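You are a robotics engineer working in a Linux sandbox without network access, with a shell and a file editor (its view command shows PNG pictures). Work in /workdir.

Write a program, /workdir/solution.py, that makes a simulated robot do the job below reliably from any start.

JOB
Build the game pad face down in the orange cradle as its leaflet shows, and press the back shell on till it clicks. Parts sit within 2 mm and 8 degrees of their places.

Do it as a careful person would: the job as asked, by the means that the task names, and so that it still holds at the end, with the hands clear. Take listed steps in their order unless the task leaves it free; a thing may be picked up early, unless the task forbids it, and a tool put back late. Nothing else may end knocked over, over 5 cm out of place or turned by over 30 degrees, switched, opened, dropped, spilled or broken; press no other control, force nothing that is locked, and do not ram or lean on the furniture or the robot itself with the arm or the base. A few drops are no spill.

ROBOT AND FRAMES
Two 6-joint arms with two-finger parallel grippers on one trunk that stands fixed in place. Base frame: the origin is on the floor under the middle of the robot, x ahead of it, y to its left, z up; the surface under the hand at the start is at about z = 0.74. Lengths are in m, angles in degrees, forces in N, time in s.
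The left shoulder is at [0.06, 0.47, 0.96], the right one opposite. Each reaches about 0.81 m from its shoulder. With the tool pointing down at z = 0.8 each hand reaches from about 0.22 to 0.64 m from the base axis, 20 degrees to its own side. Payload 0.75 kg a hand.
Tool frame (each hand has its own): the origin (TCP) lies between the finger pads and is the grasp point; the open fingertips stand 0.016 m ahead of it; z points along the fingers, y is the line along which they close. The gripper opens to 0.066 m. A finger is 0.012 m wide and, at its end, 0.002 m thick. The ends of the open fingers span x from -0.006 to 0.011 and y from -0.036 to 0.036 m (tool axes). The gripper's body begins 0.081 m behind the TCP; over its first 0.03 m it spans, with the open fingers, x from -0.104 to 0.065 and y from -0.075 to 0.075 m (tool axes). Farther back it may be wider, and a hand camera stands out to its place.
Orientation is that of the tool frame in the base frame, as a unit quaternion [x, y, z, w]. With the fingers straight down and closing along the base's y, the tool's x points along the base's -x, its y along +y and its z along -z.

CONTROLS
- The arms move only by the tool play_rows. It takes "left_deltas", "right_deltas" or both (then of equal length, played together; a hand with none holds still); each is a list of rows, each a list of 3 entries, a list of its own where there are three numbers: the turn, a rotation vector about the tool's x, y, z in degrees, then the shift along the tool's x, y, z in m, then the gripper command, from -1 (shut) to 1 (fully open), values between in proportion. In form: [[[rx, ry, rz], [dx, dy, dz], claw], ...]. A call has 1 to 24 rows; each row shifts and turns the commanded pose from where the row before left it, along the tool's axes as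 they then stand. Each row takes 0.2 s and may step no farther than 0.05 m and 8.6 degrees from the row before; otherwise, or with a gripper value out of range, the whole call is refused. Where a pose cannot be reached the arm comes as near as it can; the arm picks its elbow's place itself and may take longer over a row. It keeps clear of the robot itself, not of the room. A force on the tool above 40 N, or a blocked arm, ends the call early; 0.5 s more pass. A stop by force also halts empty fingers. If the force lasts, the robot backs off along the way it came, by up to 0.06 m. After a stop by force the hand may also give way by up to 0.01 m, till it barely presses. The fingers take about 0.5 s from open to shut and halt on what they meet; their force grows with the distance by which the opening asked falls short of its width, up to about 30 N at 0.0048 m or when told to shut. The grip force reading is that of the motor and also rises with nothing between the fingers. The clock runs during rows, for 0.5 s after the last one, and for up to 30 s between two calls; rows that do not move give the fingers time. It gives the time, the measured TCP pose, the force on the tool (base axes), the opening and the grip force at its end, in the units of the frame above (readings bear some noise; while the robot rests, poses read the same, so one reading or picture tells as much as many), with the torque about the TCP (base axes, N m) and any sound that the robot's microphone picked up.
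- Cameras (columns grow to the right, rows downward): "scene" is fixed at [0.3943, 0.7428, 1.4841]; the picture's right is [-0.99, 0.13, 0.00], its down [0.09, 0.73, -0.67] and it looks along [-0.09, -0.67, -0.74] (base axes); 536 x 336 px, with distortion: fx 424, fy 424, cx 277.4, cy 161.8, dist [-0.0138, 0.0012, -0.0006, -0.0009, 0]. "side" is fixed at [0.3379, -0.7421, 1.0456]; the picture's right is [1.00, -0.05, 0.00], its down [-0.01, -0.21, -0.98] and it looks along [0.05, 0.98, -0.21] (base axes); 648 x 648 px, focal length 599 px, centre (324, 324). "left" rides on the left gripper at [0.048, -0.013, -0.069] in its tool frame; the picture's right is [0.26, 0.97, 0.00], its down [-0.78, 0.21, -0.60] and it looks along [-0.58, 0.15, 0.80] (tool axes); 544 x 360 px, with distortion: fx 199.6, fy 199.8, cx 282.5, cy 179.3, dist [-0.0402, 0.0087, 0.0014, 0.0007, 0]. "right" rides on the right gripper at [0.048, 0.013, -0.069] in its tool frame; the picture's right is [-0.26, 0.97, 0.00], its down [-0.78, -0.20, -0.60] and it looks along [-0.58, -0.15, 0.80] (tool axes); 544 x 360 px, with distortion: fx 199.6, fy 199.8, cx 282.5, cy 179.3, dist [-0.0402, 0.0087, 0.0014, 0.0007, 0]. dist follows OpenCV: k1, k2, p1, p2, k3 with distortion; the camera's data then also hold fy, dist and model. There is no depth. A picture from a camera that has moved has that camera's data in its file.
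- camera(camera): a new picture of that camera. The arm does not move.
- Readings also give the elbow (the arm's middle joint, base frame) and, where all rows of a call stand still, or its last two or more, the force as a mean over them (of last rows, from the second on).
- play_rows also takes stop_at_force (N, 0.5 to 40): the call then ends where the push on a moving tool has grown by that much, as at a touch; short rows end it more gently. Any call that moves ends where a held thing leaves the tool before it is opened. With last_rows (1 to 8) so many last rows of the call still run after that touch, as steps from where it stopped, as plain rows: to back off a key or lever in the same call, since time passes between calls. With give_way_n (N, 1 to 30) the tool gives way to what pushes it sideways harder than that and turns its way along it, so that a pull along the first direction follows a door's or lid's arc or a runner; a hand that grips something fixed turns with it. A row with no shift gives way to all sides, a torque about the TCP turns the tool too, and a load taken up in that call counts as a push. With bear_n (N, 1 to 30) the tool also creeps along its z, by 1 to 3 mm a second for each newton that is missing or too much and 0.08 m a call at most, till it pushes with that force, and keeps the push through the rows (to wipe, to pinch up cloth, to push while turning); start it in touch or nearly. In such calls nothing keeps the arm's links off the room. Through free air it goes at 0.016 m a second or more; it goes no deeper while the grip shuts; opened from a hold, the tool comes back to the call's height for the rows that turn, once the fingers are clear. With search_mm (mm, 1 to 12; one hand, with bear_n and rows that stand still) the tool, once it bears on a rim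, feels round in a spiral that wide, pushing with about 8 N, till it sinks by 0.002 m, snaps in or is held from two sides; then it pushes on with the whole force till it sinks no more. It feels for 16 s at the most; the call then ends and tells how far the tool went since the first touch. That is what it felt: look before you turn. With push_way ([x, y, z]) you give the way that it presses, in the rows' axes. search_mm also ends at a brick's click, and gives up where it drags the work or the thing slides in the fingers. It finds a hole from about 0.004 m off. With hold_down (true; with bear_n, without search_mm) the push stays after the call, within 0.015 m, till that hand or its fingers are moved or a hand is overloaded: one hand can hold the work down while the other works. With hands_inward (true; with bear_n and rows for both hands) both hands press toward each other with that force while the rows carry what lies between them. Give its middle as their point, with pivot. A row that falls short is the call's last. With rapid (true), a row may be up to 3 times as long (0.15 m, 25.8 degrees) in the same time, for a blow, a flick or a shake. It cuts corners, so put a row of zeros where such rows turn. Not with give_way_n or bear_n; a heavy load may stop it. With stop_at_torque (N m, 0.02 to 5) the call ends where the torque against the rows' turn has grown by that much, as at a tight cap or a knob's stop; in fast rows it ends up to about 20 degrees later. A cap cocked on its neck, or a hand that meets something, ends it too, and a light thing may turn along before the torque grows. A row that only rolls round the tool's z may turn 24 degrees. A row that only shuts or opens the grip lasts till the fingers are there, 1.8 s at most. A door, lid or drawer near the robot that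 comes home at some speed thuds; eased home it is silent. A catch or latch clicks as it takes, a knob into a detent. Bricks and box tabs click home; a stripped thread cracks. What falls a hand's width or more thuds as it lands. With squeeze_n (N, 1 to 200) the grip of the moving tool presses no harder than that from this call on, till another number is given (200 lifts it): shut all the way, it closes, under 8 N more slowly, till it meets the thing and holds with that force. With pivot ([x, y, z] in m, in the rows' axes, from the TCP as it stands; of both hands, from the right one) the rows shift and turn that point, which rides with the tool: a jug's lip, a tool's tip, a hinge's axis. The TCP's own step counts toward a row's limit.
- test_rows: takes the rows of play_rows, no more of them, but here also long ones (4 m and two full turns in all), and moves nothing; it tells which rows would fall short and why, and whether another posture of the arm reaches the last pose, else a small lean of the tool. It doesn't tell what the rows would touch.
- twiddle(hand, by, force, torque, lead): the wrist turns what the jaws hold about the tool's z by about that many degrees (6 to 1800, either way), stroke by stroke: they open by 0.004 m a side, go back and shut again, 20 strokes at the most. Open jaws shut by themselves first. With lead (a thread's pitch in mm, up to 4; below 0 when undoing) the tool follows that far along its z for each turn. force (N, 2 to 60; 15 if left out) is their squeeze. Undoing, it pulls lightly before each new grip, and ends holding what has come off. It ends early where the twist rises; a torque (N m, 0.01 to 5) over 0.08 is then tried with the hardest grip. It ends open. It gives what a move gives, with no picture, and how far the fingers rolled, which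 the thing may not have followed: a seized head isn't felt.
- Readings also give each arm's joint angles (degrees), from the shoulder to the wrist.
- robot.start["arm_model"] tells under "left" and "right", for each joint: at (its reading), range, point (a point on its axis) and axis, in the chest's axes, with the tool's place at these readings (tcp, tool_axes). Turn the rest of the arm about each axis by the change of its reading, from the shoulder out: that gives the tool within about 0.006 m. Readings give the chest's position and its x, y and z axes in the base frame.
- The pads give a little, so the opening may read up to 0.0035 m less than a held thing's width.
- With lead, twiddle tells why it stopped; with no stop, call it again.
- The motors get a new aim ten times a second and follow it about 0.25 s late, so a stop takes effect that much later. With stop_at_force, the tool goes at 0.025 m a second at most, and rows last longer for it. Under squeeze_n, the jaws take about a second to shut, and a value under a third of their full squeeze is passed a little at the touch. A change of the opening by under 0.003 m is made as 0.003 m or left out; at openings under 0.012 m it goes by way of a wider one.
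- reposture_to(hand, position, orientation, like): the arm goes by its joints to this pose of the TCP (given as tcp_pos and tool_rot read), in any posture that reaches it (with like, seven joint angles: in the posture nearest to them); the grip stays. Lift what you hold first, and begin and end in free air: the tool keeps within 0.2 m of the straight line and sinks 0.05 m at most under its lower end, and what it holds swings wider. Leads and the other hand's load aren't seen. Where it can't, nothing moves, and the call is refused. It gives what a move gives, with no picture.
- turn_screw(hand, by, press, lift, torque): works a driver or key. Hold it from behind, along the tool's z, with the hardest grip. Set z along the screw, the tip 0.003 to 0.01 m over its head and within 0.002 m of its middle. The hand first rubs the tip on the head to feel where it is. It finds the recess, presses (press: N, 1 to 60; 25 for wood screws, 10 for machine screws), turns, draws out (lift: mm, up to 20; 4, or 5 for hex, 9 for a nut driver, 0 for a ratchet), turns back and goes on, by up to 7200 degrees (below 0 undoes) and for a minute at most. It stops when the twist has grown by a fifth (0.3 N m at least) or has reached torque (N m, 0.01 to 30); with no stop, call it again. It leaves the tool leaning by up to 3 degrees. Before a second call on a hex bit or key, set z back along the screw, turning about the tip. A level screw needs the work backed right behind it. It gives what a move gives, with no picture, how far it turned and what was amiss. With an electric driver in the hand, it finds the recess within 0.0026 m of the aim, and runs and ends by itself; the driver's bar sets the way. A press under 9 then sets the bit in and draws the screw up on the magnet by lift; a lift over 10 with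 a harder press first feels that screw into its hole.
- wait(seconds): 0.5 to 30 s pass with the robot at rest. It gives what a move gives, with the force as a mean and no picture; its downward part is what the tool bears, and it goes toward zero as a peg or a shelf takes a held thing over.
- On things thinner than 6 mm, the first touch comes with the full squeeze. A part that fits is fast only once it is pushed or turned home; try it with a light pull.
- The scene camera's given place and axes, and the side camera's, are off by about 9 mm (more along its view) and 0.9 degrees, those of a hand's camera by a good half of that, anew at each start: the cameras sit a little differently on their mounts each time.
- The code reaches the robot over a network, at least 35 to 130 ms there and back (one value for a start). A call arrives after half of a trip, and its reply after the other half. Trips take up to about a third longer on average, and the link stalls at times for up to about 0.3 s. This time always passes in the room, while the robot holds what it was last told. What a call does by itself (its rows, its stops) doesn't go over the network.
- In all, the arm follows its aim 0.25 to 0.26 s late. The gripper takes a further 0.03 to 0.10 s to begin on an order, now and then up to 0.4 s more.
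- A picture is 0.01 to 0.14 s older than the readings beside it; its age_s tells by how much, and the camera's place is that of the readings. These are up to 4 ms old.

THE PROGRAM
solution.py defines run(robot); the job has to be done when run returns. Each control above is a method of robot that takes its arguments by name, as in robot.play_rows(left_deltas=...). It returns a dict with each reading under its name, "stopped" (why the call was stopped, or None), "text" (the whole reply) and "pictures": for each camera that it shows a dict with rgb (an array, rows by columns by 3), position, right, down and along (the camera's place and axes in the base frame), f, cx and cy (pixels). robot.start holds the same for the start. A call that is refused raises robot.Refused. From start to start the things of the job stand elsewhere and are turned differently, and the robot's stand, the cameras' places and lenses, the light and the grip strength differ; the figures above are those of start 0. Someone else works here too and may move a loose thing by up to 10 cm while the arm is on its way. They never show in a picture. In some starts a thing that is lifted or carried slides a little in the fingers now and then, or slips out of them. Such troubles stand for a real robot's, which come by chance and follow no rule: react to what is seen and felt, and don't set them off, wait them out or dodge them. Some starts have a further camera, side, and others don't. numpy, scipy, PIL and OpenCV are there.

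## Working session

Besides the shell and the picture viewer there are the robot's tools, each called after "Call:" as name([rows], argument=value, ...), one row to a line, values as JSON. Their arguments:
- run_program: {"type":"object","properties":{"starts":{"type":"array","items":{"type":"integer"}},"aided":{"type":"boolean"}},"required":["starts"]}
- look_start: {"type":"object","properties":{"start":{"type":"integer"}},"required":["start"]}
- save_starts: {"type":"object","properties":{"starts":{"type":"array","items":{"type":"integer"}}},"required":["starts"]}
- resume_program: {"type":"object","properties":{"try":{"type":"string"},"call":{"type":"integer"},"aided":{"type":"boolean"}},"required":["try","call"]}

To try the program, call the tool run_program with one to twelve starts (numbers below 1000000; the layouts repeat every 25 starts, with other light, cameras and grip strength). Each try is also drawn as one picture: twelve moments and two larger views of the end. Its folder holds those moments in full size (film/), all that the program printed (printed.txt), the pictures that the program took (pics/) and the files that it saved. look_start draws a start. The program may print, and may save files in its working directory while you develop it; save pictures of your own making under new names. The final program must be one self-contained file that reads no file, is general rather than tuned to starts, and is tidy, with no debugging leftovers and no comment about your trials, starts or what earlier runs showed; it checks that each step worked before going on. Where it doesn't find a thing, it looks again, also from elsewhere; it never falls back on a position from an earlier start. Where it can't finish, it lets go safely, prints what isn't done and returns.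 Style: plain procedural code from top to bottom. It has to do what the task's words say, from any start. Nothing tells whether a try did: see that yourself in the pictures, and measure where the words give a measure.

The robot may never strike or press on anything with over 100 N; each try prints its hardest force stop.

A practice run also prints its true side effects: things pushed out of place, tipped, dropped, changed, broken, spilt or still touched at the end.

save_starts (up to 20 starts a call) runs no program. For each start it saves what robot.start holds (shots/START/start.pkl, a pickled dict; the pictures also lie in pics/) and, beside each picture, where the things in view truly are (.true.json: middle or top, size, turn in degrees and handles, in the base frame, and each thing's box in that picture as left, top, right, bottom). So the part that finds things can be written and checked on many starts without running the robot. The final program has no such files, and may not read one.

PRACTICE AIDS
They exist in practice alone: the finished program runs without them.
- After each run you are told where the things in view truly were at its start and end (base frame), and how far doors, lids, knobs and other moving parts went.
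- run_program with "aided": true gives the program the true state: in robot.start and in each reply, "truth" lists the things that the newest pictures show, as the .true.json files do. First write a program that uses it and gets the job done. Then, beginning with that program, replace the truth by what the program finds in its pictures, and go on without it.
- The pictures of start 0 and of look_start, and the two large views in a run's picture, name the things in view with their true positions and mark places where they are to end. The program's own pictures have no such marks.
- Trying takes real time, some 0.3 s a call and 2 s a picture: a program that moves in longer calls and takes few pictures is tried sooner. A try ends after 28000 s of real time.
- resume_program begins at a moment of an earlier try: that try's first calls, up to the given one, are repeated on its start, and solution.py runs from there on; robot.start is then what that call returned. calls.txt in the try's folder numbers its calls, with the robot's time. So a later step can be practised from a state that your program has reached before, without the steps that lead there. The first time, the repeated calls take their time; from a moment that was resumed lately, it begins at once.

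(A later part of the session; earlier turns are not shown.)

```bash
cd /workdir && cat src/h_plan.py exp/devhooks.py tools/build.py tools/n.sh tools/see.py tools/ed.py; ls runs | tail -20
```

```text
# ---------------------------------------------------------------- choosing a hand and a grasp

LEANS = (0, 10, -10, 19, -19, 27, -27, 34, -34, 40, -40, 46, -46)
WIDEST, TAKING_GAPE, LEAVING_GAPE = 0.066, 0.008, 0.004


def tip_height(pose):
    """Height of the lower corner of the fingertips."""
    return float(apply(pose, [FINGERTIP * (0, 0, 1), FINGERTIP * (2, 0, 1)])[:, 2].min())


def grasps_of(part):
    """Ways to hold a part: the tool's pose in the part's frame, the width gripped, and how awkward it is."""
    grasps = []
    for (x, y, z, turn, width), lean in product(part.grips, LEANS):
        pose = (shift(x * MM, y * MM, z * MM) @ rot("z", turn) @ rot("y", lean) @ DOWN
                @ shift(*((0, 0, part.bite * MM) - FINGERTIP)))
        grasps.append(SimpleNamespace(pose=shift(0, 0, max(0, part.floor * MM - tip_height(pose))) @ pose,
                                      width=width * MM, cost=(lean / 28) ** 2 + (x / 35) ** 2 + (y / 20) ** 2))
    return grasps


def obstacles(job, part):
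    """Height maps: of what is known, of that with a margin, and of a heap on all that isn't seen to be bare mat."""
    stumps = cv2.morphologyEx(np.uint8(job.stumps), cv2.MORPH_OPEN, np.ones((3, 3), np.uint8))
    known = np.maximum(height_map(job, part), np.float32(TABLE_Z + STUMP_HEIGHT * stumps))
    unknown = ~job.bare & (widened(height_map(job), 5) < TABLE_Z + MM)
    depth = cv2.distanceTransform(np.uint8(unknown), cv2.DIST_L2, 3)
    return widened(known, 1), widened(known, 4), widened(TABLE_Z + np.minimum(2 * MM * depth, 0.2), 4)


def strain(arm, pose, points, maps):
    """How near a tool pose comes to the arm's limits and to obstacles; infinite if it can't be taken."""
    q = joints_for(arm.hand, pose)
    room = np.minimum(np.minimum(q, q - arm.errors[:6]) - JOINT_LOW, JOINT_HIGH - q + arm.errors[:6])
    if room.min() < 0:
        return np.inf
    hard, near, heap = (-clearance(heights, apply(pose, points)) - 2 * MM for heights in maps)
    if hard > 0.01:
        return np.inf
    return float(np.maximum(0, 1 - room / (10, 10, 35, 50, 25, 15)) ** 2 @ (1, 1, 5, 1, 2, 1)
                 + (hard > 0) * (12 + 3 * hard / MM) + np.clip(near / 0.004, 0, 2) + np.clip(heap / 0.01, 0, 3))


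def alike_turns(part):
    return [rot("z", turn) for turn in np.arange(part.turns) * 360 / part.turns]


def strains_at(job, part, pose, grasps, gape, maps):
    """Strain of each arm, with each grasp, at each of the part's equivalent turns."""
    turned = [pose @ turn for turn in alike_turns(part)]
    points = {width: hand_points(min(width + gape, WIDEST)) for width in {grasp.width for grasp in grasps}}
    return np.array([[[strain(arm, at @ grasp.pose, points[grasp.width], maps) for at in turned] for grasp in grasps]
                     for arm in job.arms])


def base_of(job, part):
    return job.cradle if part is job.shell else job.shell


def free_spots(job, part, yaws):
    """Poses on the bare mat with room for a part and the fingers round it."""
    others = height_map(job, part) > TABLE_Z + MM
    own = grow(height_map(job) > TABLE_Z + MM, 8) & ~grow(others, 8) & (part.kind in ("shell", "lid", "key"))
    free = cv2.morphologyEx(np.uint8(job.bare | own & (part.parent is None)), cv2.MORPH_CLOSE, np.ones((3, 3), np.uint8))
    room = cv2.distanceTransform(free & ~others, cv2.DIST_L2, 3) * MM
    spine = np.outer(np.linspace(-0.5, 0.5, 9), (abs(part.size[0] - part.size[1]), 0, 0))
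    spots = [shift(x, y, TABLE_Z) @ rot("z", yaw)
             for x, y, yaw in product(np.arange(0.24, 0.58, 0.012), np.arange(-0.3, 0.3, 0.012), yaws)]
    return [spot for spot in spots if room[cells(apply(spot, spine))].min() > part.size[1] / 2 + 0.013]


def make_plan(job, part):
    """The hand and grasp that take a part to its seat or, if no one grasp does that well, to a spot in between."""
    grasps, maps, start = grasps_of(part), obstacles(job, part), where(part)
    seat = where(base_of(job, part)) @ shift(0, 0, part.let_go * MM) @ part.seat
    awkward = np.array([grasp.cost for grasp in grasps])
    taking = strains_at(job, part, start, grasps, TAKING_GAPE, maps)
    for index in zip(*np.nonzero(taking < np.inf)):
        arm, pose = job.arms[index[0]], start @ rot("z", index[2] * 360 / part.turns) @ grasps[index[1]].pose
        taking[index] += 0.3 * arm.parked + 0.5 * np.sqrt(angle_between(where(arm), pose) / 180)
    first, last = taking.min(axis=2) + awkward, strains_at(job, part, seat, grasps, LEAVING_GAPE, maps).min(axis=2)
    best, best_spot = first + last, None
    if best.min() > first.min() + (last + awkward).min() + 4:
        shoulders = [SHOULDER[HANDS[np.argmin(costs.min(axis=1))]][:2] for costs in (first, last + awkward)]
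        yaws = [yaw_of(seat)] if part.turns > 2 else [yaw_of(seat) + extra for extra in (0, 45, -45, 90)]
        tried = []
        for spot in sorted(free_spots(job, part, yaws), key=lambda spot: 0.1 * norm(spot[:2, 3] - start[:2, 3])
                           + max(abs(norm(spot[:2, 3] - shoulder) - 0.5) for shoulder in shoulders)):
            if len(tried) < 16 and all(norm(spot[:3, 3] - other[:3, 3]) > 0.035 or angle_between(spot, other) > 1
                                       for other in tried):
                tried.append(spot)
                between = strains_at(job, part, spot, grasps, TAKING_GAPE, maps).min(axis=2)
                costs = first + between + (between + last + awkward).min() + 3
                if costs.min() < best.min():
                    best, best_spot = costs, spot
    if best.min() == np.inf:
        return None
    hand, choice = np.unravel_index(best.argmin(), best.shape)
    grasp, turn = grasps[choice], alike_turns(part)[taking[hand, choice].argmin()]
    note("plan", part.name, HANDS[hand], part.grips[choice // len(LEANS)], "lean", LEANS[choice % len(LEANS)], "cost", best.min(), "spot", None if best_spot is None else best_spot[:2, 3], "q", joints_for(HANDS[hand], start @ turn @ grasp.pose).round())  #dev
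    return SimpleNamespace(arm=job.arms[hand], grasp=turn @ grasp.pose, width=grasp.width, spot=best_spot,
                           cost=best.min())



import pickle as _pickle, time as _time, os as _os, traceback as _tb
np.set_printoptions(precision=2, suppress=True, linewidth=200)
DEV = SimpleNamespace(calls=[], notes=[], leads=[], fits=[], replay=False, hook=None, job=None)
_U = np.array([57.296] * 3 + [1e3] * 3)
def note(*a):
    s = f"[{len(DEV.calls)}] " + " ".join(f"{x:.2f}" if isinstance(x, (float, np.floating)) else str(x) for x in a)
    DEV.notes.append(s)
def note_fit(what, job, view, part, fit, pose):
    if DEV.hook: DEV.hook(what, job, view, part, fit, pose)
    if fit is None: return note("  " + what, part.name, "none")
    note("  " + what, part.name, f"s{fit.share:.2f} q{fit.quality:.2f} n{fit.count} t{fit.tint:.2f} d{norm(fit.pose[:3, 3]):.2f}", to_twist(inverse(pose) @ fit.pose) * _U)
    DEV.fits.append(dict(call=len(DEV.calls), what=what, name=part.name, hand=view.arm.hand, q=view.arm.q, eye=view.arm.eye, held=getattr(load_of(job, view.arm), 'name', None), fit=vars(fit), prior=pose, opening=view.arm.opening, gains=view.arm.gains, world=world_in(view), others={p.name: where(p) for p in job.parts if p.pose is not None}))
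def note_lead(arm, step, miss):
    DEV.leads.append((arm.hand, arm.q, joints_for(arm.hand, arm.command), step, miss, len(DEV.calls)))
RESUME = None
def _truth(part):
    n = {'circuit board': 'pad circuit board'}.get(part.name, 'menu key' if 'menu key' in part.name else 'pad button' if part.name.endswith('button') else part.name)
    T = [t for t in (DEV.calls[-1][2].get('truth') or []) if t['name'] == n] if DEV.calls and not isinstance(DEV.calls[-1][2], str) else []
    return min(T, key=lambda t: norm(t['centre'] - where(part)[:3, 3])) if T and part.pose is not None else None
def truth_of(part):
    t = _truth(part)
    return f"TRUE {[round(x * 1e3) for x in t['centre']]} y{t['yaw']:.0f} t{t['tilt']}" if t else ""
def true_done(part):
    t = _truth(part)
    return bool(t) and t['foot_top_z'][0] < .7535 + (part.seat[2, 3] if part.kind != 'shell' else 0) and t['tilt'] < 8 and t['foot_top_z'][0] > .745
def checkpoint(job, part):
    note("=====", part.name, "t", job.reply["time_s"])
    if not DEV.replay:
        d = dict(vars(job)); d.pop("robot"); d["reply"] = dict(job.reply); d["bare"] = np.packbits(job.bare)
        _pickle.dump(d, open(f"ck_{job.parts.index(part) if 0 else [p.name for p in job.parts].index(part.name)}.pkl", "wb"))
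def resumed(robot):
    if RESUME is None: return None
    d = _pickle.loads(RESUME); d["bare"] = np.unpackbits(d["bare"]).reshape(MAP_SIZE) > 0
    DEV.job = SimpleNamespace(robot=robot, **d)
    for p, n in zip(DEV.job.parts, make_parts()):
        for k, v in vars(n).items():
            if k in KINDS[n.kind] or k == "grips" or not hasattr(p, k) or k == "mesh" and p.kind != "shell": setattr(p, k, v)
    return DEV.job
class _Rec:
    def __init__(s, robot): s.r = robot; s.start = robot.start; s.Refused = robot.Refused
    def __getattr__(s, name):
        def f(**kw):
            try: r = getattr(s.r, name)(**kw)
            except s.r.Refused as e:
                DEV.calls.append((name, kw, str(e))); note("REFUSED", name, e); raise
            c = dict(r)
            if c.get('pictures'): c['pictures'] = {k: {**p, 'rgb': cv2.imencode('.png', p['rgb'])[1]} for k, p in c['pictures'].items()}
            DEV.calls.append((name, kw, c))
            odd = [l for l in r.get('text', '').split('\n') if name != 'camera' and 'every row' not in l and not l.startswith(('time_s', 'left', 'right', 'chest', 'stops so far'))]
            if odd: note("TEXT", name, " | ".join(odd)[:300])
            return r
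        return f
_run = run
def run(robot):
    t = _time.time(); c = _time.process_time()
    try: _run(_Rec(robot))
    except Exception:
        note(_tb.format_exc()); raise
    finally:
        if not DEV.replay:
            note("real", _time.time() - t, "cpu", _time.process_time() - c)
            open('notes.txt', 'w').write("\n".join(DEV.notes) + "\n")
            _pickle.dump(dict(start=dict(robot.start), calls=DEV.calls, leads=DEV.leads, fits=DEV.fits, resume=RESUME), open('log.pkl', 'wb'))
import glob,sys,re
def build(final=False,extra=()):
    s="\n\n".join(open(f).read().strip('\n')+"\n" for f in sorted(glob.glob('/workdir/src/*.py'))+list(extra))
    if final: return "".join(l for l in s.splitlines(True) if not l.rstrip().endswith('#dev'))
    return s+open('/workdir/exp/devhooks.py').read()
if __name__=='__main__':
    s=build('final' in sys.argv,[a for a in sys.argv[1:] if a.endswith('.py')])
    for a in sys.argv[1:]:
        if a.endswith('.pkl'):
            import zlib,base64,pickle,os
            b=open(a,'rb').read();s+=f"import zlib,base64\nRESUME=zlib.decompress(base64.b64decode({base64.b64encode(zlib.compress(b))}))\n"
            t=pickle.loads(b)['reply']['time_s'];L=[l.split() for l in open(os.path.dirname(a)+'/calls.txt') if l[0].isdigit()]
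            i=min(range(len(L)),key=lambda i:abs(float(L[i][1])-t)+10*(L[i][3]=='camera'))
            while i+1<len(L) and L[i+1][3]=='camera': i+=1
            print('resume at call',L[i])
    compile(s,'solution.py','exec')
    open('/workdir/solution.py','w').write(s);print(s.count('\n'),'lines')
#!/bin/bash
# n.sh RUN_startS from to [grep -vE pattern]
awk -F'[][]' -v a=$2 -v b=$3 '$2>=a && $2<=b' /workdir/runs/$1/notes.txt | grep -vE "${4:-^$}" | tr -s ' ' | sed 's/\[ /[/g; s/ \]/]/g' | cut -c1-${5:-170}
# see.py RUN out cols width item... ; item = call[:name[:mode]]  mode: r raw, p prior, f fit (default), add m<N> for margin
exec(open('/workdir/tools/off.py').read())
d,out,cols,w=sys.argv[1],sys.argv[2],int(sys.argv[3]),int(sys.argv[4])
L=pickle.load(open(glob.glob(f'/workdir/runs/{d}*/log.pkl')[0] if '_' not in d else f'/workdir/runs/{d}/log.pkl','rb'))
P={p.name:p for p in make_parts()};ims=[];lab=[]
for it in sys.argv[5:]:
    a=it.split(':');c=int(a[0]);name=a[1].replace('_',' ') if len(a)>1 else '';mode=a[2] if len(a)>2 else 'f'
    while L['calls'][c-1][0]!='camera': c+=1
    pic=dict(next(iter(L['calls'][c-1][2]['pictures'].values())));pic['rgb']=cv2.imdecode(pic['rgb'],1);v=make_view(pic)
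    F=[f for f in L['fits'] if f['call']==c and name and name in f['name']]
    gam=.5 if 'g' in mode else .7
    if not F: ims.append((255*(np.clip(v.image,0,255)/255)**gam).astype('u1')[:,:,::-1].copy());lab.append(str(c));continue
    f=max(F,key=lambda f:f['fit']['quality']) if 'p' not in mode else F[0]
    B=[(0,P[f['name']].mesh,f['prior'] if 'p' in mode else f['fit']['pose']),(FINGERS,finger_mesh(f['opening']),f['eye'])]+[(1,P[n].mesh,f['world']@T) for n,T in f['others'].items() if n!=f['name']]
    m=int(mode.split('m')[1]) if 'm' in mode else 24
    if 'r' in mode:
        cc,s=window_for(v,B,0,m);ims.append(cv2.resize((255*(np.clip(cut_out(v,cc,s),0,255)/255)**gam).astype('u1')[:,:,::-1],None,fx=3,fy=3,interpolation=cv2.INTER_CUBIC))
    else: ims.append(overlay(v,B,0,m,gam))
    lab.append(f"{c} {f['name'][:12]} s{f['fit']['share']:.2f}")
sheet(ims,out,cols,w,lab)
def sub(path, *pairs):
    path='/workdir/'+path;s=open(path).read()
    for a,b in zip(pairs[::2],pairs[1::2]):
        assert a in s, (path,a)
        s=s.replace(a,b)
    open(path,'w').write(s)
def put(path, name, new):
    "replace the top-level function of that name"
    import re
    path='/workdir/'+path;s=open(path).read();a=s.index('\ndef '+name+'(')+1;m=re.compile(r'\n\n\n(?=\S)').search(s,a);b=m.end() if m else len(s)
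    open(path,'w').write(s[:a]+(new.strip('\n')+'\n\n\n' if new else '')+s[b:])
003_start7
004_start18
005_start1
006_start8
007_start8
008_start3
009_start0
009_start1
010_start8
011_start2
012_start10
013_start1
013_start10
014_start1
014_start10
015_start10
016_start1
016_start10
016_start4
016_start7
```

```bash
cd /workdir && grep -E "=====|RESULT|real" runs/016_start10/notes.txt | cut -c1-150; tools/n.sh 016_start10 300 345 "nudge"
```

```text
[16] ===== front shell t 32.60
[36] RESULT front shell True [-0.4   0.01  0.03  0.29  0.41  0.41] TRUE [463, 35, 763] y-90 t0
[38] ===== first menu key t 61.80
[77] RESULT first menu key True [ 0.11 -0.11 -0.36 -0.05 -0.19  0.6 ] TRUE [452, 44, 755] y-90 t0
[77] ===== second menu key t 109.00
[100] RESULT second menu key True [ 0.19 -0.44  0.94 -0.15 -0.01  0.22] TRUE [452, 25, 755] y91 t0
[100] ===== direction key t 136.10
[122] RESULT direction key True [ 0.11  0.47 -0.15  0.1   0.04  2.08] TRUE [463, -10, 755] y0 t0
[122] ===== orange button t 162.30
[149] RESULT orange button True [ 0.14  0.37  0.14  0.24 -0.08 -0.16] TRUE [472, 90, 755] y120 t0
[149] ===== teal button t 208.70
[204] RESULT teal button True [-1.31 -1.1  -0.01 -0.45  0.18  1.64] TRUE [473, 70, 755] y179 t0
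[204] ===== white button t 268.50
[261] RESULT white button True [-1.13  0.06 -0.04  0.12  0.09  0.37] TRUE [452, 90, 755] y-19 t0
[261] ===== purple button t 335.00
[339] RESULT purple button False [0. 0. 0. 0. 0. 0.] TRUE [454, 72, 763] y-160 t27
[341] real 410.10 cpu 48.20
[302] at gate [-0.06 -0.31 0.15 1.12 -0.32 13.98] TRUE [455, 71, 768] y-158 t1
[303] peck [0.14 0.04 0.03 0.01 2.28 13.29] [-6.9, -8.6, 6.4]
[305] track cradle s0.94 q0.55 n444 t0.00 d0.10 [-0.39 -0.26 -0.02 -0.06 -0.09 -0.3]
[305] track front shell s0.89 q0.60 n876 t0.02 d0.09 [-0.18 -0.1 -0.1 0. 0.33 0.03]
[305] track purple button s0.97 q0.80 n65 t0.02 d0.09 [-6.79 -1.52 0.17 0.34 -1.37 0.14]
[307] at gate [0.31 -0.06 -0.05 -0.82 0.67 14.74] TRUE [454, 73, 769] y-160 t1
[308] peck [0.43 -0.04 -0.15 -1.06 1.21 13.47] [-3.0, -4.5, 4.7]
[310] at gate [-0.03 0.07 -0.14 0.05 -0.84 14.24] TRUE [453, 71, 769] y-160 t2
[311] peck [0.53 0.24 -0.01 -0.49 0.66 12.66] [-1.4, -1.8, 1.6]
[313] track cradle s0.86 q0.47 n392 t0.00 d0.10 [-0.75 -0.47 0.07 0.15 -0.39 -0.46]
[313] track front shell s0.90 q0.57 n892 t0.02 d0.09 [-0.27 -0.33 -0.14 0.5 -0.28 0.49]
[313] track purple button s0.97 q0.73 n70 t0.02 d0.09 [-1.65 -0.53 0.73 0.22 -1.14 0.17]
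[315] at gate [0.11 0.04 0.06 0.37 -0.02 14.34] TRUE [455, 71, 769] y-160 t1
[316] peck [0.26 -0. 0.09 -0.06 1.44 12.96] [-5.6, -6.5, 6.3]
[318] at gate [0.04 0.11 -0.01 -0.73 -0.24 15.21] TRUE [453, 72, 770] y-160 t4
[319] peck [0.18 0.08 0.23 -1.48 0.84 12.78] [-5.8, -7.0, 5.7]
[321] track cradle s0.83 q0.38 n388 t0.00 d0.09 [-0.88 -0.26 0.06 0.84 -0.35 0.13]
[321] track front shell s0.90 q0.62 n920 t0.02 d0.09 [-0.3 -0.25 -0.19 0.25 -0.37 0.3]
[321] track purple button s0.99 q0.76 n71 t0.02 d0.09 [-4.25 -0.65 -0.11 0.34 -2.23 0.41]
[322] at gate [0. -0.27 -0.06 0.65 0.11 14.91] TRUE [455, 72, 769] y-160 t1
[323] peck [0.64 -0.16 -0.03 2.12 1.45 13.05] [-0.6, 1.2, 3.1]
[325] at gate [0.27 0.24 -0.05 -0.39 0.72 16.29] TRUE [454, 73, 771] y-160 t1
[326] peck [0.51 0.25 -0.18 -1.39 4.59 12.89] [-4.1, -3.0, 3.3]
[328] track cradle s0.84 q0.29 n384 t0.00 d0.09 [-0.98 -0.45 -0.02 0.31 -0.59 -0.34]
[328] track front shell s0.85 q0.52 n876 t0.02 d0.08 [-0.52 -0.3 -0.22 0.34 -0.32 0.22]
[328] track purple button s0.97 q0.72 n69 t0.02 d0.09 [-0.21 -0.27 1.14 0.14 -0.68 0.11]
[331] at gate [0.02 -0.01 0.06 0.34 -1.31 15.45] TRUE [454, 71, 770] y-161 t1
[332] peck [0.13 0.21 -0.25 0.09 -0.08 12.52] [-5.1, -6.2, 6.7]
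[334] at gate [-0.19 0.11 -0.05 1.12 0.14 12.91] TRUE [456, 71, 767] y-161 t6
[335] peck [0.55 0.09 0.02 0.37 2.83 12.82] [-5.3, -5.7, 7.1]
[339] track front shell s0.91 q0.69 n857 t0.02 d0.10 [0.02 -0.09 -0.11 0.14 -0.4 -0.2]
[339] track purple button s0.45 q0.18 n35 t0.02 d0.11 [4.52 0.19 0.13 -1.48 -1.92 2.97]
[339] RESULT purple button False [0. 0. 0. 0. 0. 0.] TRUE [454, 72, 763] y-160 t27
[341] real 410.10 cpu 48.20
```

```bash
cd /workdir && grep -E "=====|RESULT|real" runs/016_start1/notes.txt | cut -c1-150; tools/n.sh 016_start1 110 175 "nudge"
```

```text
[16] ===== front shell t 30.80
[36] RESULT front shell True [ 0.26  0.1   0.07 -0.3   0.23  0.47] TRUE [463, -64, 763] y-90 t0
[38] ===== first menu key t 62.90
[63] RESULT first menu key False [0. 0. 0. 0. 0. 0.] TRUE [452, -55, 755] y91 t0
[63] ===== second menu key t 89.60
[85] RESULT second menu key True [ 0.52 -0.19 -0.01 -0.56 -0.12 -0.17] TRUE [452, -75, 755] y-90 t0
[85] ===== direction key t 122.40
[157] RESULT direction key False [0. 0. 0. 0. 0. 0.] TRUE [466, -114, 767] y177 t0
[160] real 191.90 cpu 29.29
[110] at gate [0.17 -0.43 -0.22 1.01 -0.07 16.07] TRUE [465, -110, 769] y178 t1
[111] peck [-0.51 -0.58 0.17 2.31 -1.59 14.4] [-2.1, 3.6, 4.4]
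[113] track cradle s0.93 q0.34 n395 t0.00 d0.13 [-0.15 0.15 -0.09 -0.07 0.28 -0.35]
[113] track front shell s0.95 q0.71 n934 t0.01 d0.11 [0.1 0. 0.04 0.09 0.05 0.02]
[113] track direction key s0.94 q0.33 n116 t0.01 d0.10 [-0.69 0.36 -0.18 -0.1 -0.16 -0.02]
[116] at gate [0.12 -0.33 -0.28 -0.4 -0.1 14.83] TRUE [463, -111, 768] y178 t1
[117] peck [-0.12 -0.06 -0.03 -0.35 -1.21 14.41] [-6.0, 8.6, 7.2]
[119] at gate [0.13 -0.02 0.09 0.21 0.02 14.28] TRUE [464, -111, 767] y178 t1
[120] peck [0.06 -0.03 -0.09 0.67 -0.4 13.65] [-8.5, 11.4, 8.0]
[122] track cradle s0.93 q0.37 n395 t0.00 d0.13 [-0.05 0.12 0.02 -0.11 -0.21 0.16]
[122] track front shell s0.94 q0.69 n899 t0.01 d0.12 [0.13 0.04 0.03 0.05 0.1 0.1]
[122] track direction key s0.92 q0.33 n117 t0.01 d0.10 [0.73 0.75 0.63 -0.23 0.21 0.15]
[123] at gate [0.13 -0.1 -0.05 0.25 0.31 16.4] TRUE [464, -110, 770] y177 t1
[124] peck [-0.07 -0.24 0.12 -0.05 0.24 13.07] [-6.3, 7.2, 7.3]
[126] at gate [0.06 0.2 0.14 -0.18 -0.71 15.95] TRUE [463, -111, 769] y178 t1
[127] peck [-0.34 -0.24 0.18 1.19 -1.69 14.79] [-3.6, 5.6, 8.1]
[129] track cradle s0.90 q0.36 n383 t0.00 d0.13 [-0.05 0. 0.16 0.13 -0.41 0.07]
[129] track front shell s0.95 q0.72 n901 t0.01 d0.12 [0.02 0.07 0.07 -0. 0.07 0.08]
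[129] track direction key s0.96 q0.45 n133 t0.01 d0.10 [3.86 3.61 1.02 -0.84 0.94 -0.14]
[130] at gate [0.35 -0.05 -0.22 0.85 0.22 14.2] TRUE [465, -111, 768] y177 t2
[131] peck [-0.78 0.12 -0.12 0.5 -2.14 13.86] [-2.9, 5.5, 5.9]
[135] at gate [0.01 0.32 0.21 -1.62 0.81 13.61] TRUE [463, -110, 767] y178 t2
[136] peck [-0.44 -0.1 -0.23 -0.62 -1.85 13.99] [-3.8, 5.2, 4.3]
[138] track cradle s0.85 q0.28 n308 t0.00 d0.13 [0.14 -0. -0.02 0.12 0.47 -0.44]
[138] track front shell s0.93 q0.70 n822 t0.01 d0.12 [-0.06 0.1 -0.25 -0.44 -0.37 0.26]
[138] track direction key s0.66 q0.42 n92 t0.01 d0.10 [0.48 0.85 0.24 -0.24 0.17 0.16]
[140] at gate [-0.04 0.05 0.09 -0.13 -0.7 14.78] TRUE [464, -111, 768] y177 t2
[141] peck [-0.02 -0.25 0.03 1.64 -1.61 13.92] [-6.6, 11.8, 7.8]
[143] at gate [0.18 -0.37 -0.29 0.26 0.58 14.28] TRUE [464, -110, 768] y177 t2
[144] peck [-0.35 -0.18 0.1 0.34 -0.71 13.32] [-5.1, 9.8, 6.2]
[146] track cradle s0.94 q0.36 n352 t0.00 d0.13 [0.01 0.09 -0.01 -0.32 0.03 -0.17]
[146] track front shell s0.96 q0.70 n856 t0.01 d0.11 [-0.13 0.07 0.11 0.14 0.23 0.15]
[146] track direction key s0.68 q0.42 n95 t0.01 d0.10 [0.39 0.06 -0.29 0.04 -0.01 -0.09]
[147] at gate [0.28 -0.04 -0.19 -0.69 -0.26 14.49] TRUE [463, -111, 768] y177 t2
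[148] peck [-0.24 -0.13 0.1 -0.03 -0.63 13.46] [-3.7, 8.0, 7.3]
[152] at gate [-0.01 0.29 0.19 0.5 -0.36 14.86] TRUE [464, -111, 768] y177 t1
[153] peck [-0.62 -0.44 -0.29 1.83 -3.19 14.39] [-2.5, 5.9, 4.8]
[157] track front shell s0.93 q0.72 n976 t0.01 d0.13 [-0.03 0.13 0.04 -0.31 -0.02 -0.3]
[157] track direction key s0.29 q0.20 n33 t0.01 d0.14 [1.44 1.16 0.59 1.13 -1.18 0.27]
[157] RESULT direction key False [0. 0. 0. 0. 0. 0.] TRUE [466, -114, 767] y177 t0
[160] real 191.90 cpu 29.29
```

```bash
cd /workdir && export OMP_NUM_THREADS=1 OPENBLAS_NUM_THREADS=1; tools/n.sh 016_start10 261 301 "nudge|cradle" ; python tools/see.py 016_start10 v/a.png 4 330 289:purple:rm50 289:purple:m50 297:purple:rm50 297:purple:m50 305:purple:rm50 305:purple:m50 328:purple:rm50 328:purple:m50
```

```text
[261] track front shell s0.88 q0.60 n916 t0.01 d0.10 [-0.25 -0.2 -0.06 0.67 -1.59 -1.35]
[261] track white button s0.97 q0.83 n34 t0.01 d0.11 [-1.32 -0.14 -0.26 0.45 0.1 0.49]
[261] RESULT white button True [-1.13 0.06 -0.04 0.12 0.09 0.37] TRUE [452, 90, 755] y-19 t0
[261] ===== purple button t 335.00
[261] plan purple button right (0, 0, 13.4, 0, 15) lean -34 cost 2.36 spot None q [28. 46. 83. 46. 40. -90.]
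[263] recognise purple button s0.99 q0.62 n98 t0.02 d0.14 [-0.04 0.22 -4.18 0.08 -0.01 0.45]
[263] plan purple button right (0, 0, 13.4, 0, 15) lean -34 cost 2.23 spot None q [27. 50. 76. 43. 49. -96.]
[265] track purple button s0.99 q0.66 n101 t0.04 d0.13 [0.63 -0. 0.51 0.24 -1. 1.47]
[265] plan purple button right (0, 0, 13.4, 0, 15) lean -34 cost 2.13 spot None q [27. 50. 76. 43. 49. -96.]
[267] track purple button s0.99 q0.64 n115 t0.02 d0.11 [0.53 -0.11 -1.41 0.14 -0.61 0.42]
[271] closed 13.80 of 15.00 force 32.60 [2.8, 1.8, 0.0]
[273] track front shell s0.94 q0.68 n921 t0.02 d0.11 [-0.12 -0.11 -0.15 -0.83 -0.1 -0.33]
[273] track purple button s0.87 q0.75 n67 t0.02 d0.10 [-0.08 0.29 0.18 -0.38 0.36 -0.47]
[275] track front shell s0.90 q0.60 n899 t0.02 d0.09 [-0.1 -0.12 -0.18 0.14 -0.18 0.15]
[275] track purple button s0.97 q0.76 n74 t0.02 d0.10 [0.56 -0.16 -0.3 0.22 -0.77 0.44]
[278] at gate [0.15 -0.03 -0.02 0.65 0.48 14.65] TRUE [454, 71, 769] y-158 t0
[279] peck [0.86 -0.05 -0.11 0.63 3.07 13.26] [-1.4, -1.7, 4.3]
[283] at gate [-0.25 -0.19 -0. 0.24 -0.97 14.06] TRUE [453, 71, 768] y-158 t1
[284] peck [0.21 0.17 0.04 -0.57 0.09 12.28] [-4.7, -3.4, 4.1]
[286] track front shell s0.91 q0.61 n891 t0.02 d0.09 [-0.19 -0.09 -0.09 -0.03 0.09 -0.04]
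[286] track purple button s0.96 q0.84 n67 t0.02 d0.10 [0.19 -0.1 -0.69 0.08 -0.25 0.19]
[289] at gate [0.11 0.05 0.1 -0.28 0.09 14.09] TRUE [453, 72, 768] y-158 t1
[290] peck [0.96 0.15 -0.07 -0.42 2.66 13.42] [-3.7, -4.3, 4.5]
[292] at gate [0.09 0.09 -0.05 -0.08 -0.8 15.45] TRUE [453, 71, 769] y-158 t1
[293] peck [0.01 0.21 -0.01 -0.53 0.86 12.92] [-7.7, -9.0, 5.3]
[295] track front shell s0.90 q0.62 n892 t0.02 d0.09 [-0.13 -0.04 -0. -0.06 0.25 -0.04]
[295] track purple button s0.96 q0.82 n65 t0.02 d0.10 [-2.52 -0.76 0.83 0.19 -0.53 0.06]
[297] at gate [-0.23 0.07 -0.09 -0.78 -1.05 14.49] TRUE [453, 72, 769] y-159 t1
[298] peck [0.5 0.15 -0.16 -0.39 1.53 13.49] [-0.9, -1.4, 2.5]
```

View /workdir/v/a.png

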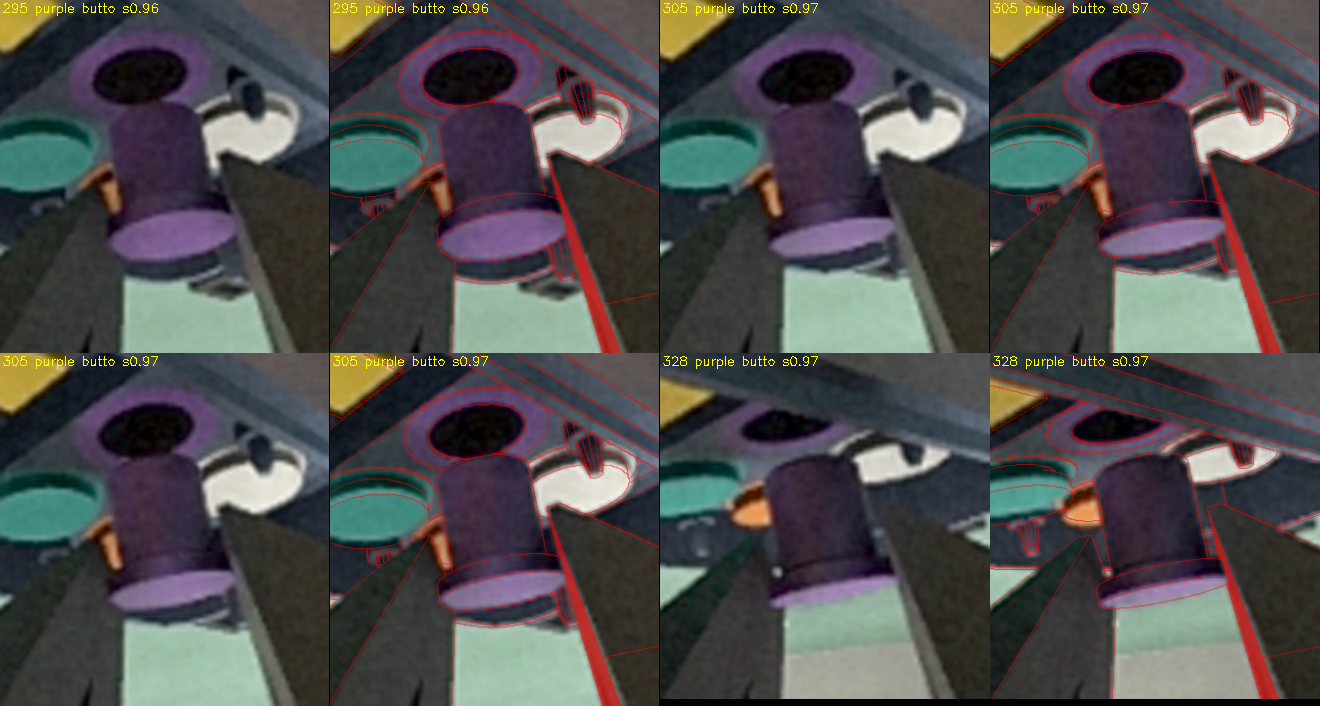

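```bash
cd /workdir && export OMP_NUM_THREADS=1 OPENBLAS_NUM_THREADS=1; tools/n.sh 016_start1 85 109 "nudge|cradle" ; python tools/see.py 016_start1 v/a.png 4 330 87:direction:rgm30 87:direction:gm30 97:direction:rgm50 97:direction:gm50 113:direction:rgm50 113:direction:gm50 63:first:rgm50 63:first:gm50; nproc
```

```text
[85] track front shell s0.94 q0.65 n1062 t0.02 d0.11 [-0.17 -0.14 -0.18 0.39 0.13 -0.07]
[85] track second menu key s0.95 q0.81 n59 t0.01 d0.12 [0.53 0.33 -0.2 -1.81 -0.26 -0.91]
[85] RESULT second menu key True [0.52 -0.19 -0.01 -0.56 -0.12 -0.17] TRUE [452, -75, 755] y-90 t0
[85] ===== direction key t 122.40
[85] plan direction key left (0, 0, 13.5, 45, 30) lean 40 cost 3.65 spot None q [-45. 48. 84. 45. 64. 54.]
[87] recognise direction key s0.91 q0.77 n169 t0.01 d0.16 [-0.29 0.2 0.9 -0.28 0.71 1.03]
[87] recognise direction key s0.83 q0.71 n149 t0.01 d0.16 [0.11 0.3 -1.97 0.65 0.45 1.05]
[87] recognise direction key s0.85 q0.74 n149 t0.01 d0.16 [-0.01 0.26 -0.66 0.58 0.63 1.1]
[87] plan direction key left (0, 0, 13.5, 45, 30) lean 40 cost 3.33 spot None q [-46. 48. 84. 44. 65. 54.]
[89] track direction key s1.00 q0.75 n148 t0.01 d0.14 [-0.45 -0.8 0.28 0.54 -0.8 0.41]
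[89] plan direction key left (0, 0, 13.5, 45, 30) lean 40 cost 3.33 spot None q [-46. 48. 84. 44. 65. 54.]
[91] track direction key s0.92 q0.65 n153 t0.01 d0.11 [-0.22 -0.3 -0.03 0.36 -0.41 -0.1]
[93] closed 29.00 of 30.00 force 31.80 [-1.2, 1.1, 4.1]
[95] track front shell s0.88 q0.62 n562 t0.01 d0.13 [0.15 0.08 -0.12 0.02 0.45 0.58]
[95] track direction key s0.60 q0.31 n76 t0.01 d0.10 [1.53 -1.62 0.94 1.51 -0.59 -0.52]
[95] track direction key s0.53 q0.27 n65 t0.01 d0.10 [1.47 -3.14 4.5 1.89 -0.69 -0.88]
[97] track front shell s0.97 q0.70 n850 t0.01 d0.12 [0.2 0.07 -0.05 0.27 0.12 -0.07]
[97] track direction key s0.63 q0.25 n83 t0.01 d0.10 [0.03 1.01 1.96 1.04 -0.9 -0.17]
[98] at gate [0.09 0.05 0.01 -0.3 -0.67 14.54] TRUE [463, -111, 767] y178 t1
[99] peck [0.04 -0.05 0.01 0.29 -0.42 13.66] [-4.9, 7.0, 6.5]
[101] at gate [0.04 0.2 -0.05 -0.68 0.22 14.48] TRUE [462, -110, 767] y178 t0
[102] peck [-0.04 -0.28 -0.12 0.67 -0.51 13.5] [-8.2, 13.9, 7.8]
[104] track front shell s0.95 q0.71 n864 t0.01 d0.12 [0.13 0.1 0.05 0.49 0.49 0.03]
[104] track direction key s0.82 q0.33 n102 t0.01 d0.10 [0.17 0.57 0.76 -0.17 0.11 -0.08]
[105] at gate [-0.01 -0.22 -0.21 -0.08 -0.63 16.04] TRUE [464, -111, 769] y178 t1
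[106] peck [0.06 -0.21 -0.05 0.21 -0.31 13.35] [-7.3, 12.1, 7.2]
1
```

View /workdir/v/a.png

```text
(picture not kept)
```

```bash
cd /workdir && grep -E "=====|RESULT|real" runs/016_start7/notes.txt | cut -c1-150; tools/n.sh 016_start7 270 330 "nudge|recog" | tail -50
```

```text
[16] ===== front shell t 33.10
[49] RESULT front shell True [ 0.45  2.37 -0.61 -0.86 -0.34 -3.53] TRUE [463, -165, 763] y-90 t0
[51] ===== first menu key t 87.20
[85] RESULT first menu key True [-0.1   0.16 -0.04  0.15 -0.07 -1.36] TRUE [452, -156, 755] y90 t0
[85] ===== second menu key t 127.40
[106] RESULT second menu key True [-0.02  0.38 -0.64  0.25 -0.02 -0.32] TRUE [452, -174, 755] y-90 t0
[106] ===== direction key t 155.30
[131] RESULT direction key True [-0.17 -1.23 -0.27 -0.53 -0.15  2.1 ] TRUE [464, -210, 755] y-90 t0
[131] ===== orange button t 184.40
[151] RESULT orange button True [-0.03  0.01 -0.02 -0.    0.05 -0.04] TRUE [473, -110, 755] y89 t0
[151] ===== teal button t 209.50
[212] RESULT teal button True [-0.51  0.32 -0.04  0.2   0.34  0.4 ] TRUE [474, -129, 755] y-120 t0
[212] ===== white button t 272.40
[257] RESULT white button True [-0.03  0.18  0.05  0.12  0.18  0.53] TRUE [453, -110, 755] y14 t0
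[257] ===== purple button t 346.70
[279] RESULT purple button True [-0.02 -0.32  0.05 -0.23  0.   -0.46] TRUE [453, -130, 755] y20 t0
[279] ===== menu contact pad t 372.90
[318] real 407.21 cpu 61.12
[270] at gate [-0.32 -0. -0.16 0.22 0.14 15.18] TRUE [453, -129, 770] y21 t3
[271] peck [-0.42 0.44 0.18 -1.58 -2.41 12.72] [-3.2, -3.3, 4.0]
[273] at gate [-0.14 0.17 -0.06 0.3 0.34 14.28] TRUE [453, -130, 769] y21 t3
[274] peck [0.03 -0.04 -0.06 0.06 0.11 9.53] [-2.9, -2.7, 1.3]
[275] at seat [-0.12 0.03 0.09 0.39 -0.03 5.02] [-0.8, -0.8, 1.8]
[279] track front shell s0.87 q0.57 n899 t0.02 d0.13 [-0.1 0.1 -0.04 -0.18 -0.59 -0.27]
[279] track purple button s1.00 q0.72 n33 t0.02 d0.14 [-0.08 -0.27 0.18 -0.38 0.02 -0.01]
[279] RESULT purple button True [-0.02 -0.32 0.05 -0.23 0. -0.46] TRUE [453, -130, 755] y20 t0
[279] ===== menu contact pad t 372.90
[279] plan menu contact pad right (0, 0, 1, 180, 26) lean 10 cost 1.52 spot None q [59. 31. 109. 8. 34. -34.]
[281] plan menu contact pad right (0, 0, 1, 90, 36) lean 10 cost 0.66 spot None q [51. 31. 112. 38. 34. 21.]
[283] track menu contact pad s0.99 q0.77 n300 t0.00 d0.13 [-0.08 0.69 0.13 -0.87 0.39 -0.59]
[283] plan menu contact pad right (0, 0, 1, 90, 36) lean 10 cost 0.34 spot None q [51. 31. 112. 39. 34. 19.]
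[285] track menu contact pad s0.97 q0.76 n377 t0.00 d0.11 [0.28 0.1 0.03 -0.41 0.15 -0.51]
[288] plan menu contact pad right (0, 0, 1, 90, 36) lean 10 cost 0.35 spot None q [51. 31. 112. 39. 33. 19.]
[290] plan menu contact pad right (0, 0, 1, 90, 36) lean 10 cost 0.38 spot None q [51. 31. 112. 40. 33. 19.]
[292] track menu contact pad s0.97 q0.75 n366 t0.00 d0.11 [-0.15 0. 0. -0.26 -0.42 0.03]
[295] plan menu contact pad right (0, 0, 1, 90, 36) lean 10 cost 0.36 spot None q [51. 31. 112. 40. 33. 19.]
[297] plan menu contact pad right (0, 0, 1, 90, 36) lean 10 cost 0.37 spot None q [51. 31. 112. 38. 33. 20.]
[299] track menu contact pad s0.97 q0.70 n370 t0.00 d0.11 [-0.28 0.3 0.17 -0.32 -0.21 0.1]
[302] plan menu contact pad right (0, 0, 1, 90, 36) lean 10 cost 0.36 spot None q [51. 31. 112. 39. 33. 19.]
[304] plan menu contact pad right (0, 0, 1, 90, 36) lean 10 cost 0.38 spot None q [51. 31. 112. 40. 33. 18.]
[306] track menu contact pad s0.99 q0.77 n380 t0.00 d0.11 [-0.18 -0.37 -0.04 -0.14 -0.18 0.04]
[309] plan menu contact pad right (0, 0, 1, 90, 36) lean 10 cost 0.34 spot None q [51. 31. 112. 39. 33. 19.]
[311] plan menu contact pad right (0, 0, 1, 90, 36) lean 10 cost 0.36 spot None q [51. 31. 112. 39. 33. 19.]
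[313] track menu contact pad s0.97 q0.74 n363 t0.00 d0.11 [-0.22 -0.01 0.09 -0.35 -0.27 0.18]
[318] real 407.21 cpu 61.12
```

```bash
cd /workdir && export OMP_NUM_THREADS=1 OPENBLAS_NUM_THREADS=1; tools/n.sh 016_start7 284 295 "recog"; tools/n.sh 016_start7 40 53 "nudge";  tools/n.sh 016_start1 58 63 "nudge"; python tools/see.py 016_start7 v/a.png 4 330 281:menu_contact:gm60 283:menu_contact:rgm60 285:menu_contact:rgm60 285:menu_contact:gm60 49:front:gm20 51:front:gm20; env -u OMP_NUM_THREADS nproc
```

```text
[284] nudge [1.32 4.13 -0.6 3.31 -3.65 -2.71] miss [0.85 0.23 0.14]
[285] track menu contact pad s0.97 q0.76 n377 t0.00 d0.11 [0.28 0.1 0.03 -0.41 0.15 -0.51]
[286] nudge [0.8 2.07 -0.2 2.07 -2.05 -1.56] miss [0.78 -1.57 3.26]
[287] nudge [0.28 0.48 0.01 0.57 -0.73 -0.4] miss [0.85 -1.46 3.26]
[288] nudge [-1.23 -4.23 1.17 -2.65 2.61 1.95] miss [0.14 -0.31 -0.13]
[288] plan menu contact pad right (0, 0, 1, 90, 36) lean 10 cost 0.35 spot None q [51. 31. 112. 39. 33. 19.]
[290] plan menu contact pad right (0, 0, 1, 90, 36) lean 10 cost 0.38 spot None q [51. 31. 112. 40. 33. 19.]
[291] nudge [1.42 3.85 -0.41 3.26 -3.81 -2.92] miss [0.47 0.34 0.69]
[292] track menu contact pad s0.97 q0.75 n366 t0.00 d0.11 [-0.15 0. 0. -0.26 -0.42 0.03]
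[293] nudge [0.89 2.19 -0.55 1.18 -1.61 -0.73] miss [1.09 -0.99 3.51]
[294] nudge [0.29 0.58 -0.22 -0.04 -0.3 0.23] miss [1.06 -1.01 3.61]
[295] nudge [-1.23 -4.13 0.97 -3.26 2.99 2.69] miss [-0.04 -0.3 0.14]
[295] plan menu contact pad right (0, 0, 1, 90, 36) lean 10 cost 0.36 spot None q [51. 31. 112. 40. 33. 19.]
[42] track cradle s0.93 q0.30 n126 t0.00 d0.12 [-0.31 -0.63 -0.12 0.06 -0.81 -0.07]
[42] track front shell s0.92 q0.63 n1102 t0.02 d0.10 [0.02 0.01 -0.01 0.02 0. 0.01]
[43] at gate [0.06 -0.1 -0.07 -0.32 -0.16 7.58] TRUE [465, -165, 776] y-89 t3
[44] peck [0.22 0.06 -0.06 -0.67 0.15 3.76] [-0.8, 0.4, 1.0]
[45] at seat [-0.11 -0.11 -0.05 -0.28 -0.99 -1.34] [-4.4, -2.7, 0.1]
[49] track cradle s0.77 q0.26 n240 t0.00 d0.14 [0.54 -2.42 -0.71 3.17 1.08 -5.47]
[49] track front shell s0.93 q0.65 n1095 t0.02 d0.13 [0.47 2.86 -0.71 -3.41 -1.06 -5.34]
[49] RESULT front shell True [0.45 2.37 -0.61 -0.86 -0.34 -3.53] TRUE [463, -165, 763] y-90 t0
[51] track front shell s0.95 q0.65 n1124 t0.02 d0.12 [0.13 0.02 -0.07 0.23 -0.16 0.11]
[51] RINGS ('orange', 'teal', 'white', 'purple') [[0.11, 1.9, 0.53, 1.03], [2.2, 0.05, 0.66, 1.02], [0.83, 0.65, 0.0, 0.43], [1.31, 0.79, 0.24, 0.06]]
[51] ===== first menu key t 87.20
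[51] plan first menu key right (0, 0, 12.6, 0, 9.4) lean 19 cost 0.83 spot None q [39. 55. 61. -13. 49. -141.]
[53] recognise first menu key s0.82 q0.59 n119 t0.01 d0.15 [-0.05 0.38 1.19 -0.23 1.17 -0.97]
[53] recognise first menu key s0.82 q0.59 n120 t0.01 d0.15 [0.02 0.45 -13.72 0.1 1.31 -1.1]
[53] recognise first menu key s0.82 q0.59 n119 t0.01 d0.15 [0.13 -0.29 16.09 0.52 -1.1 -1.01]
[53] plan first menu key right (0, 0, 12.6, 0, 9.4) lean 19 cost 0.60 spot None q [39. 55. 61. -13. 48. -143.]
[58] peck [-0.22 -0.08 -0.03 -0.36 0.05 9.86] [-2.9, -1.5, 2.7]
[59] at seat [-0.12 0.13 0.01 -0.3 -0.29 5.63] [-0.3, 0.9, 1.7]
[63] track front shell s0.91 q0.66 n1060 t0.01 d0.13 [0.01 -0.06 -0.01 0.09 -0.68 -0.]
[63] track first menu key none
[63] RESULT first menu key False [0. 0. 0. 0. 0. 0.] TRUE [452, -55, 755] y91 t0
[63] ===== second menu key t 89.60
[63] plan second menu key left (0, 0, 12.6, 0, 9.4) lean -40 cost 4.00 spot None q [-52. 47. 85. 15. 85. -162.]
2
```

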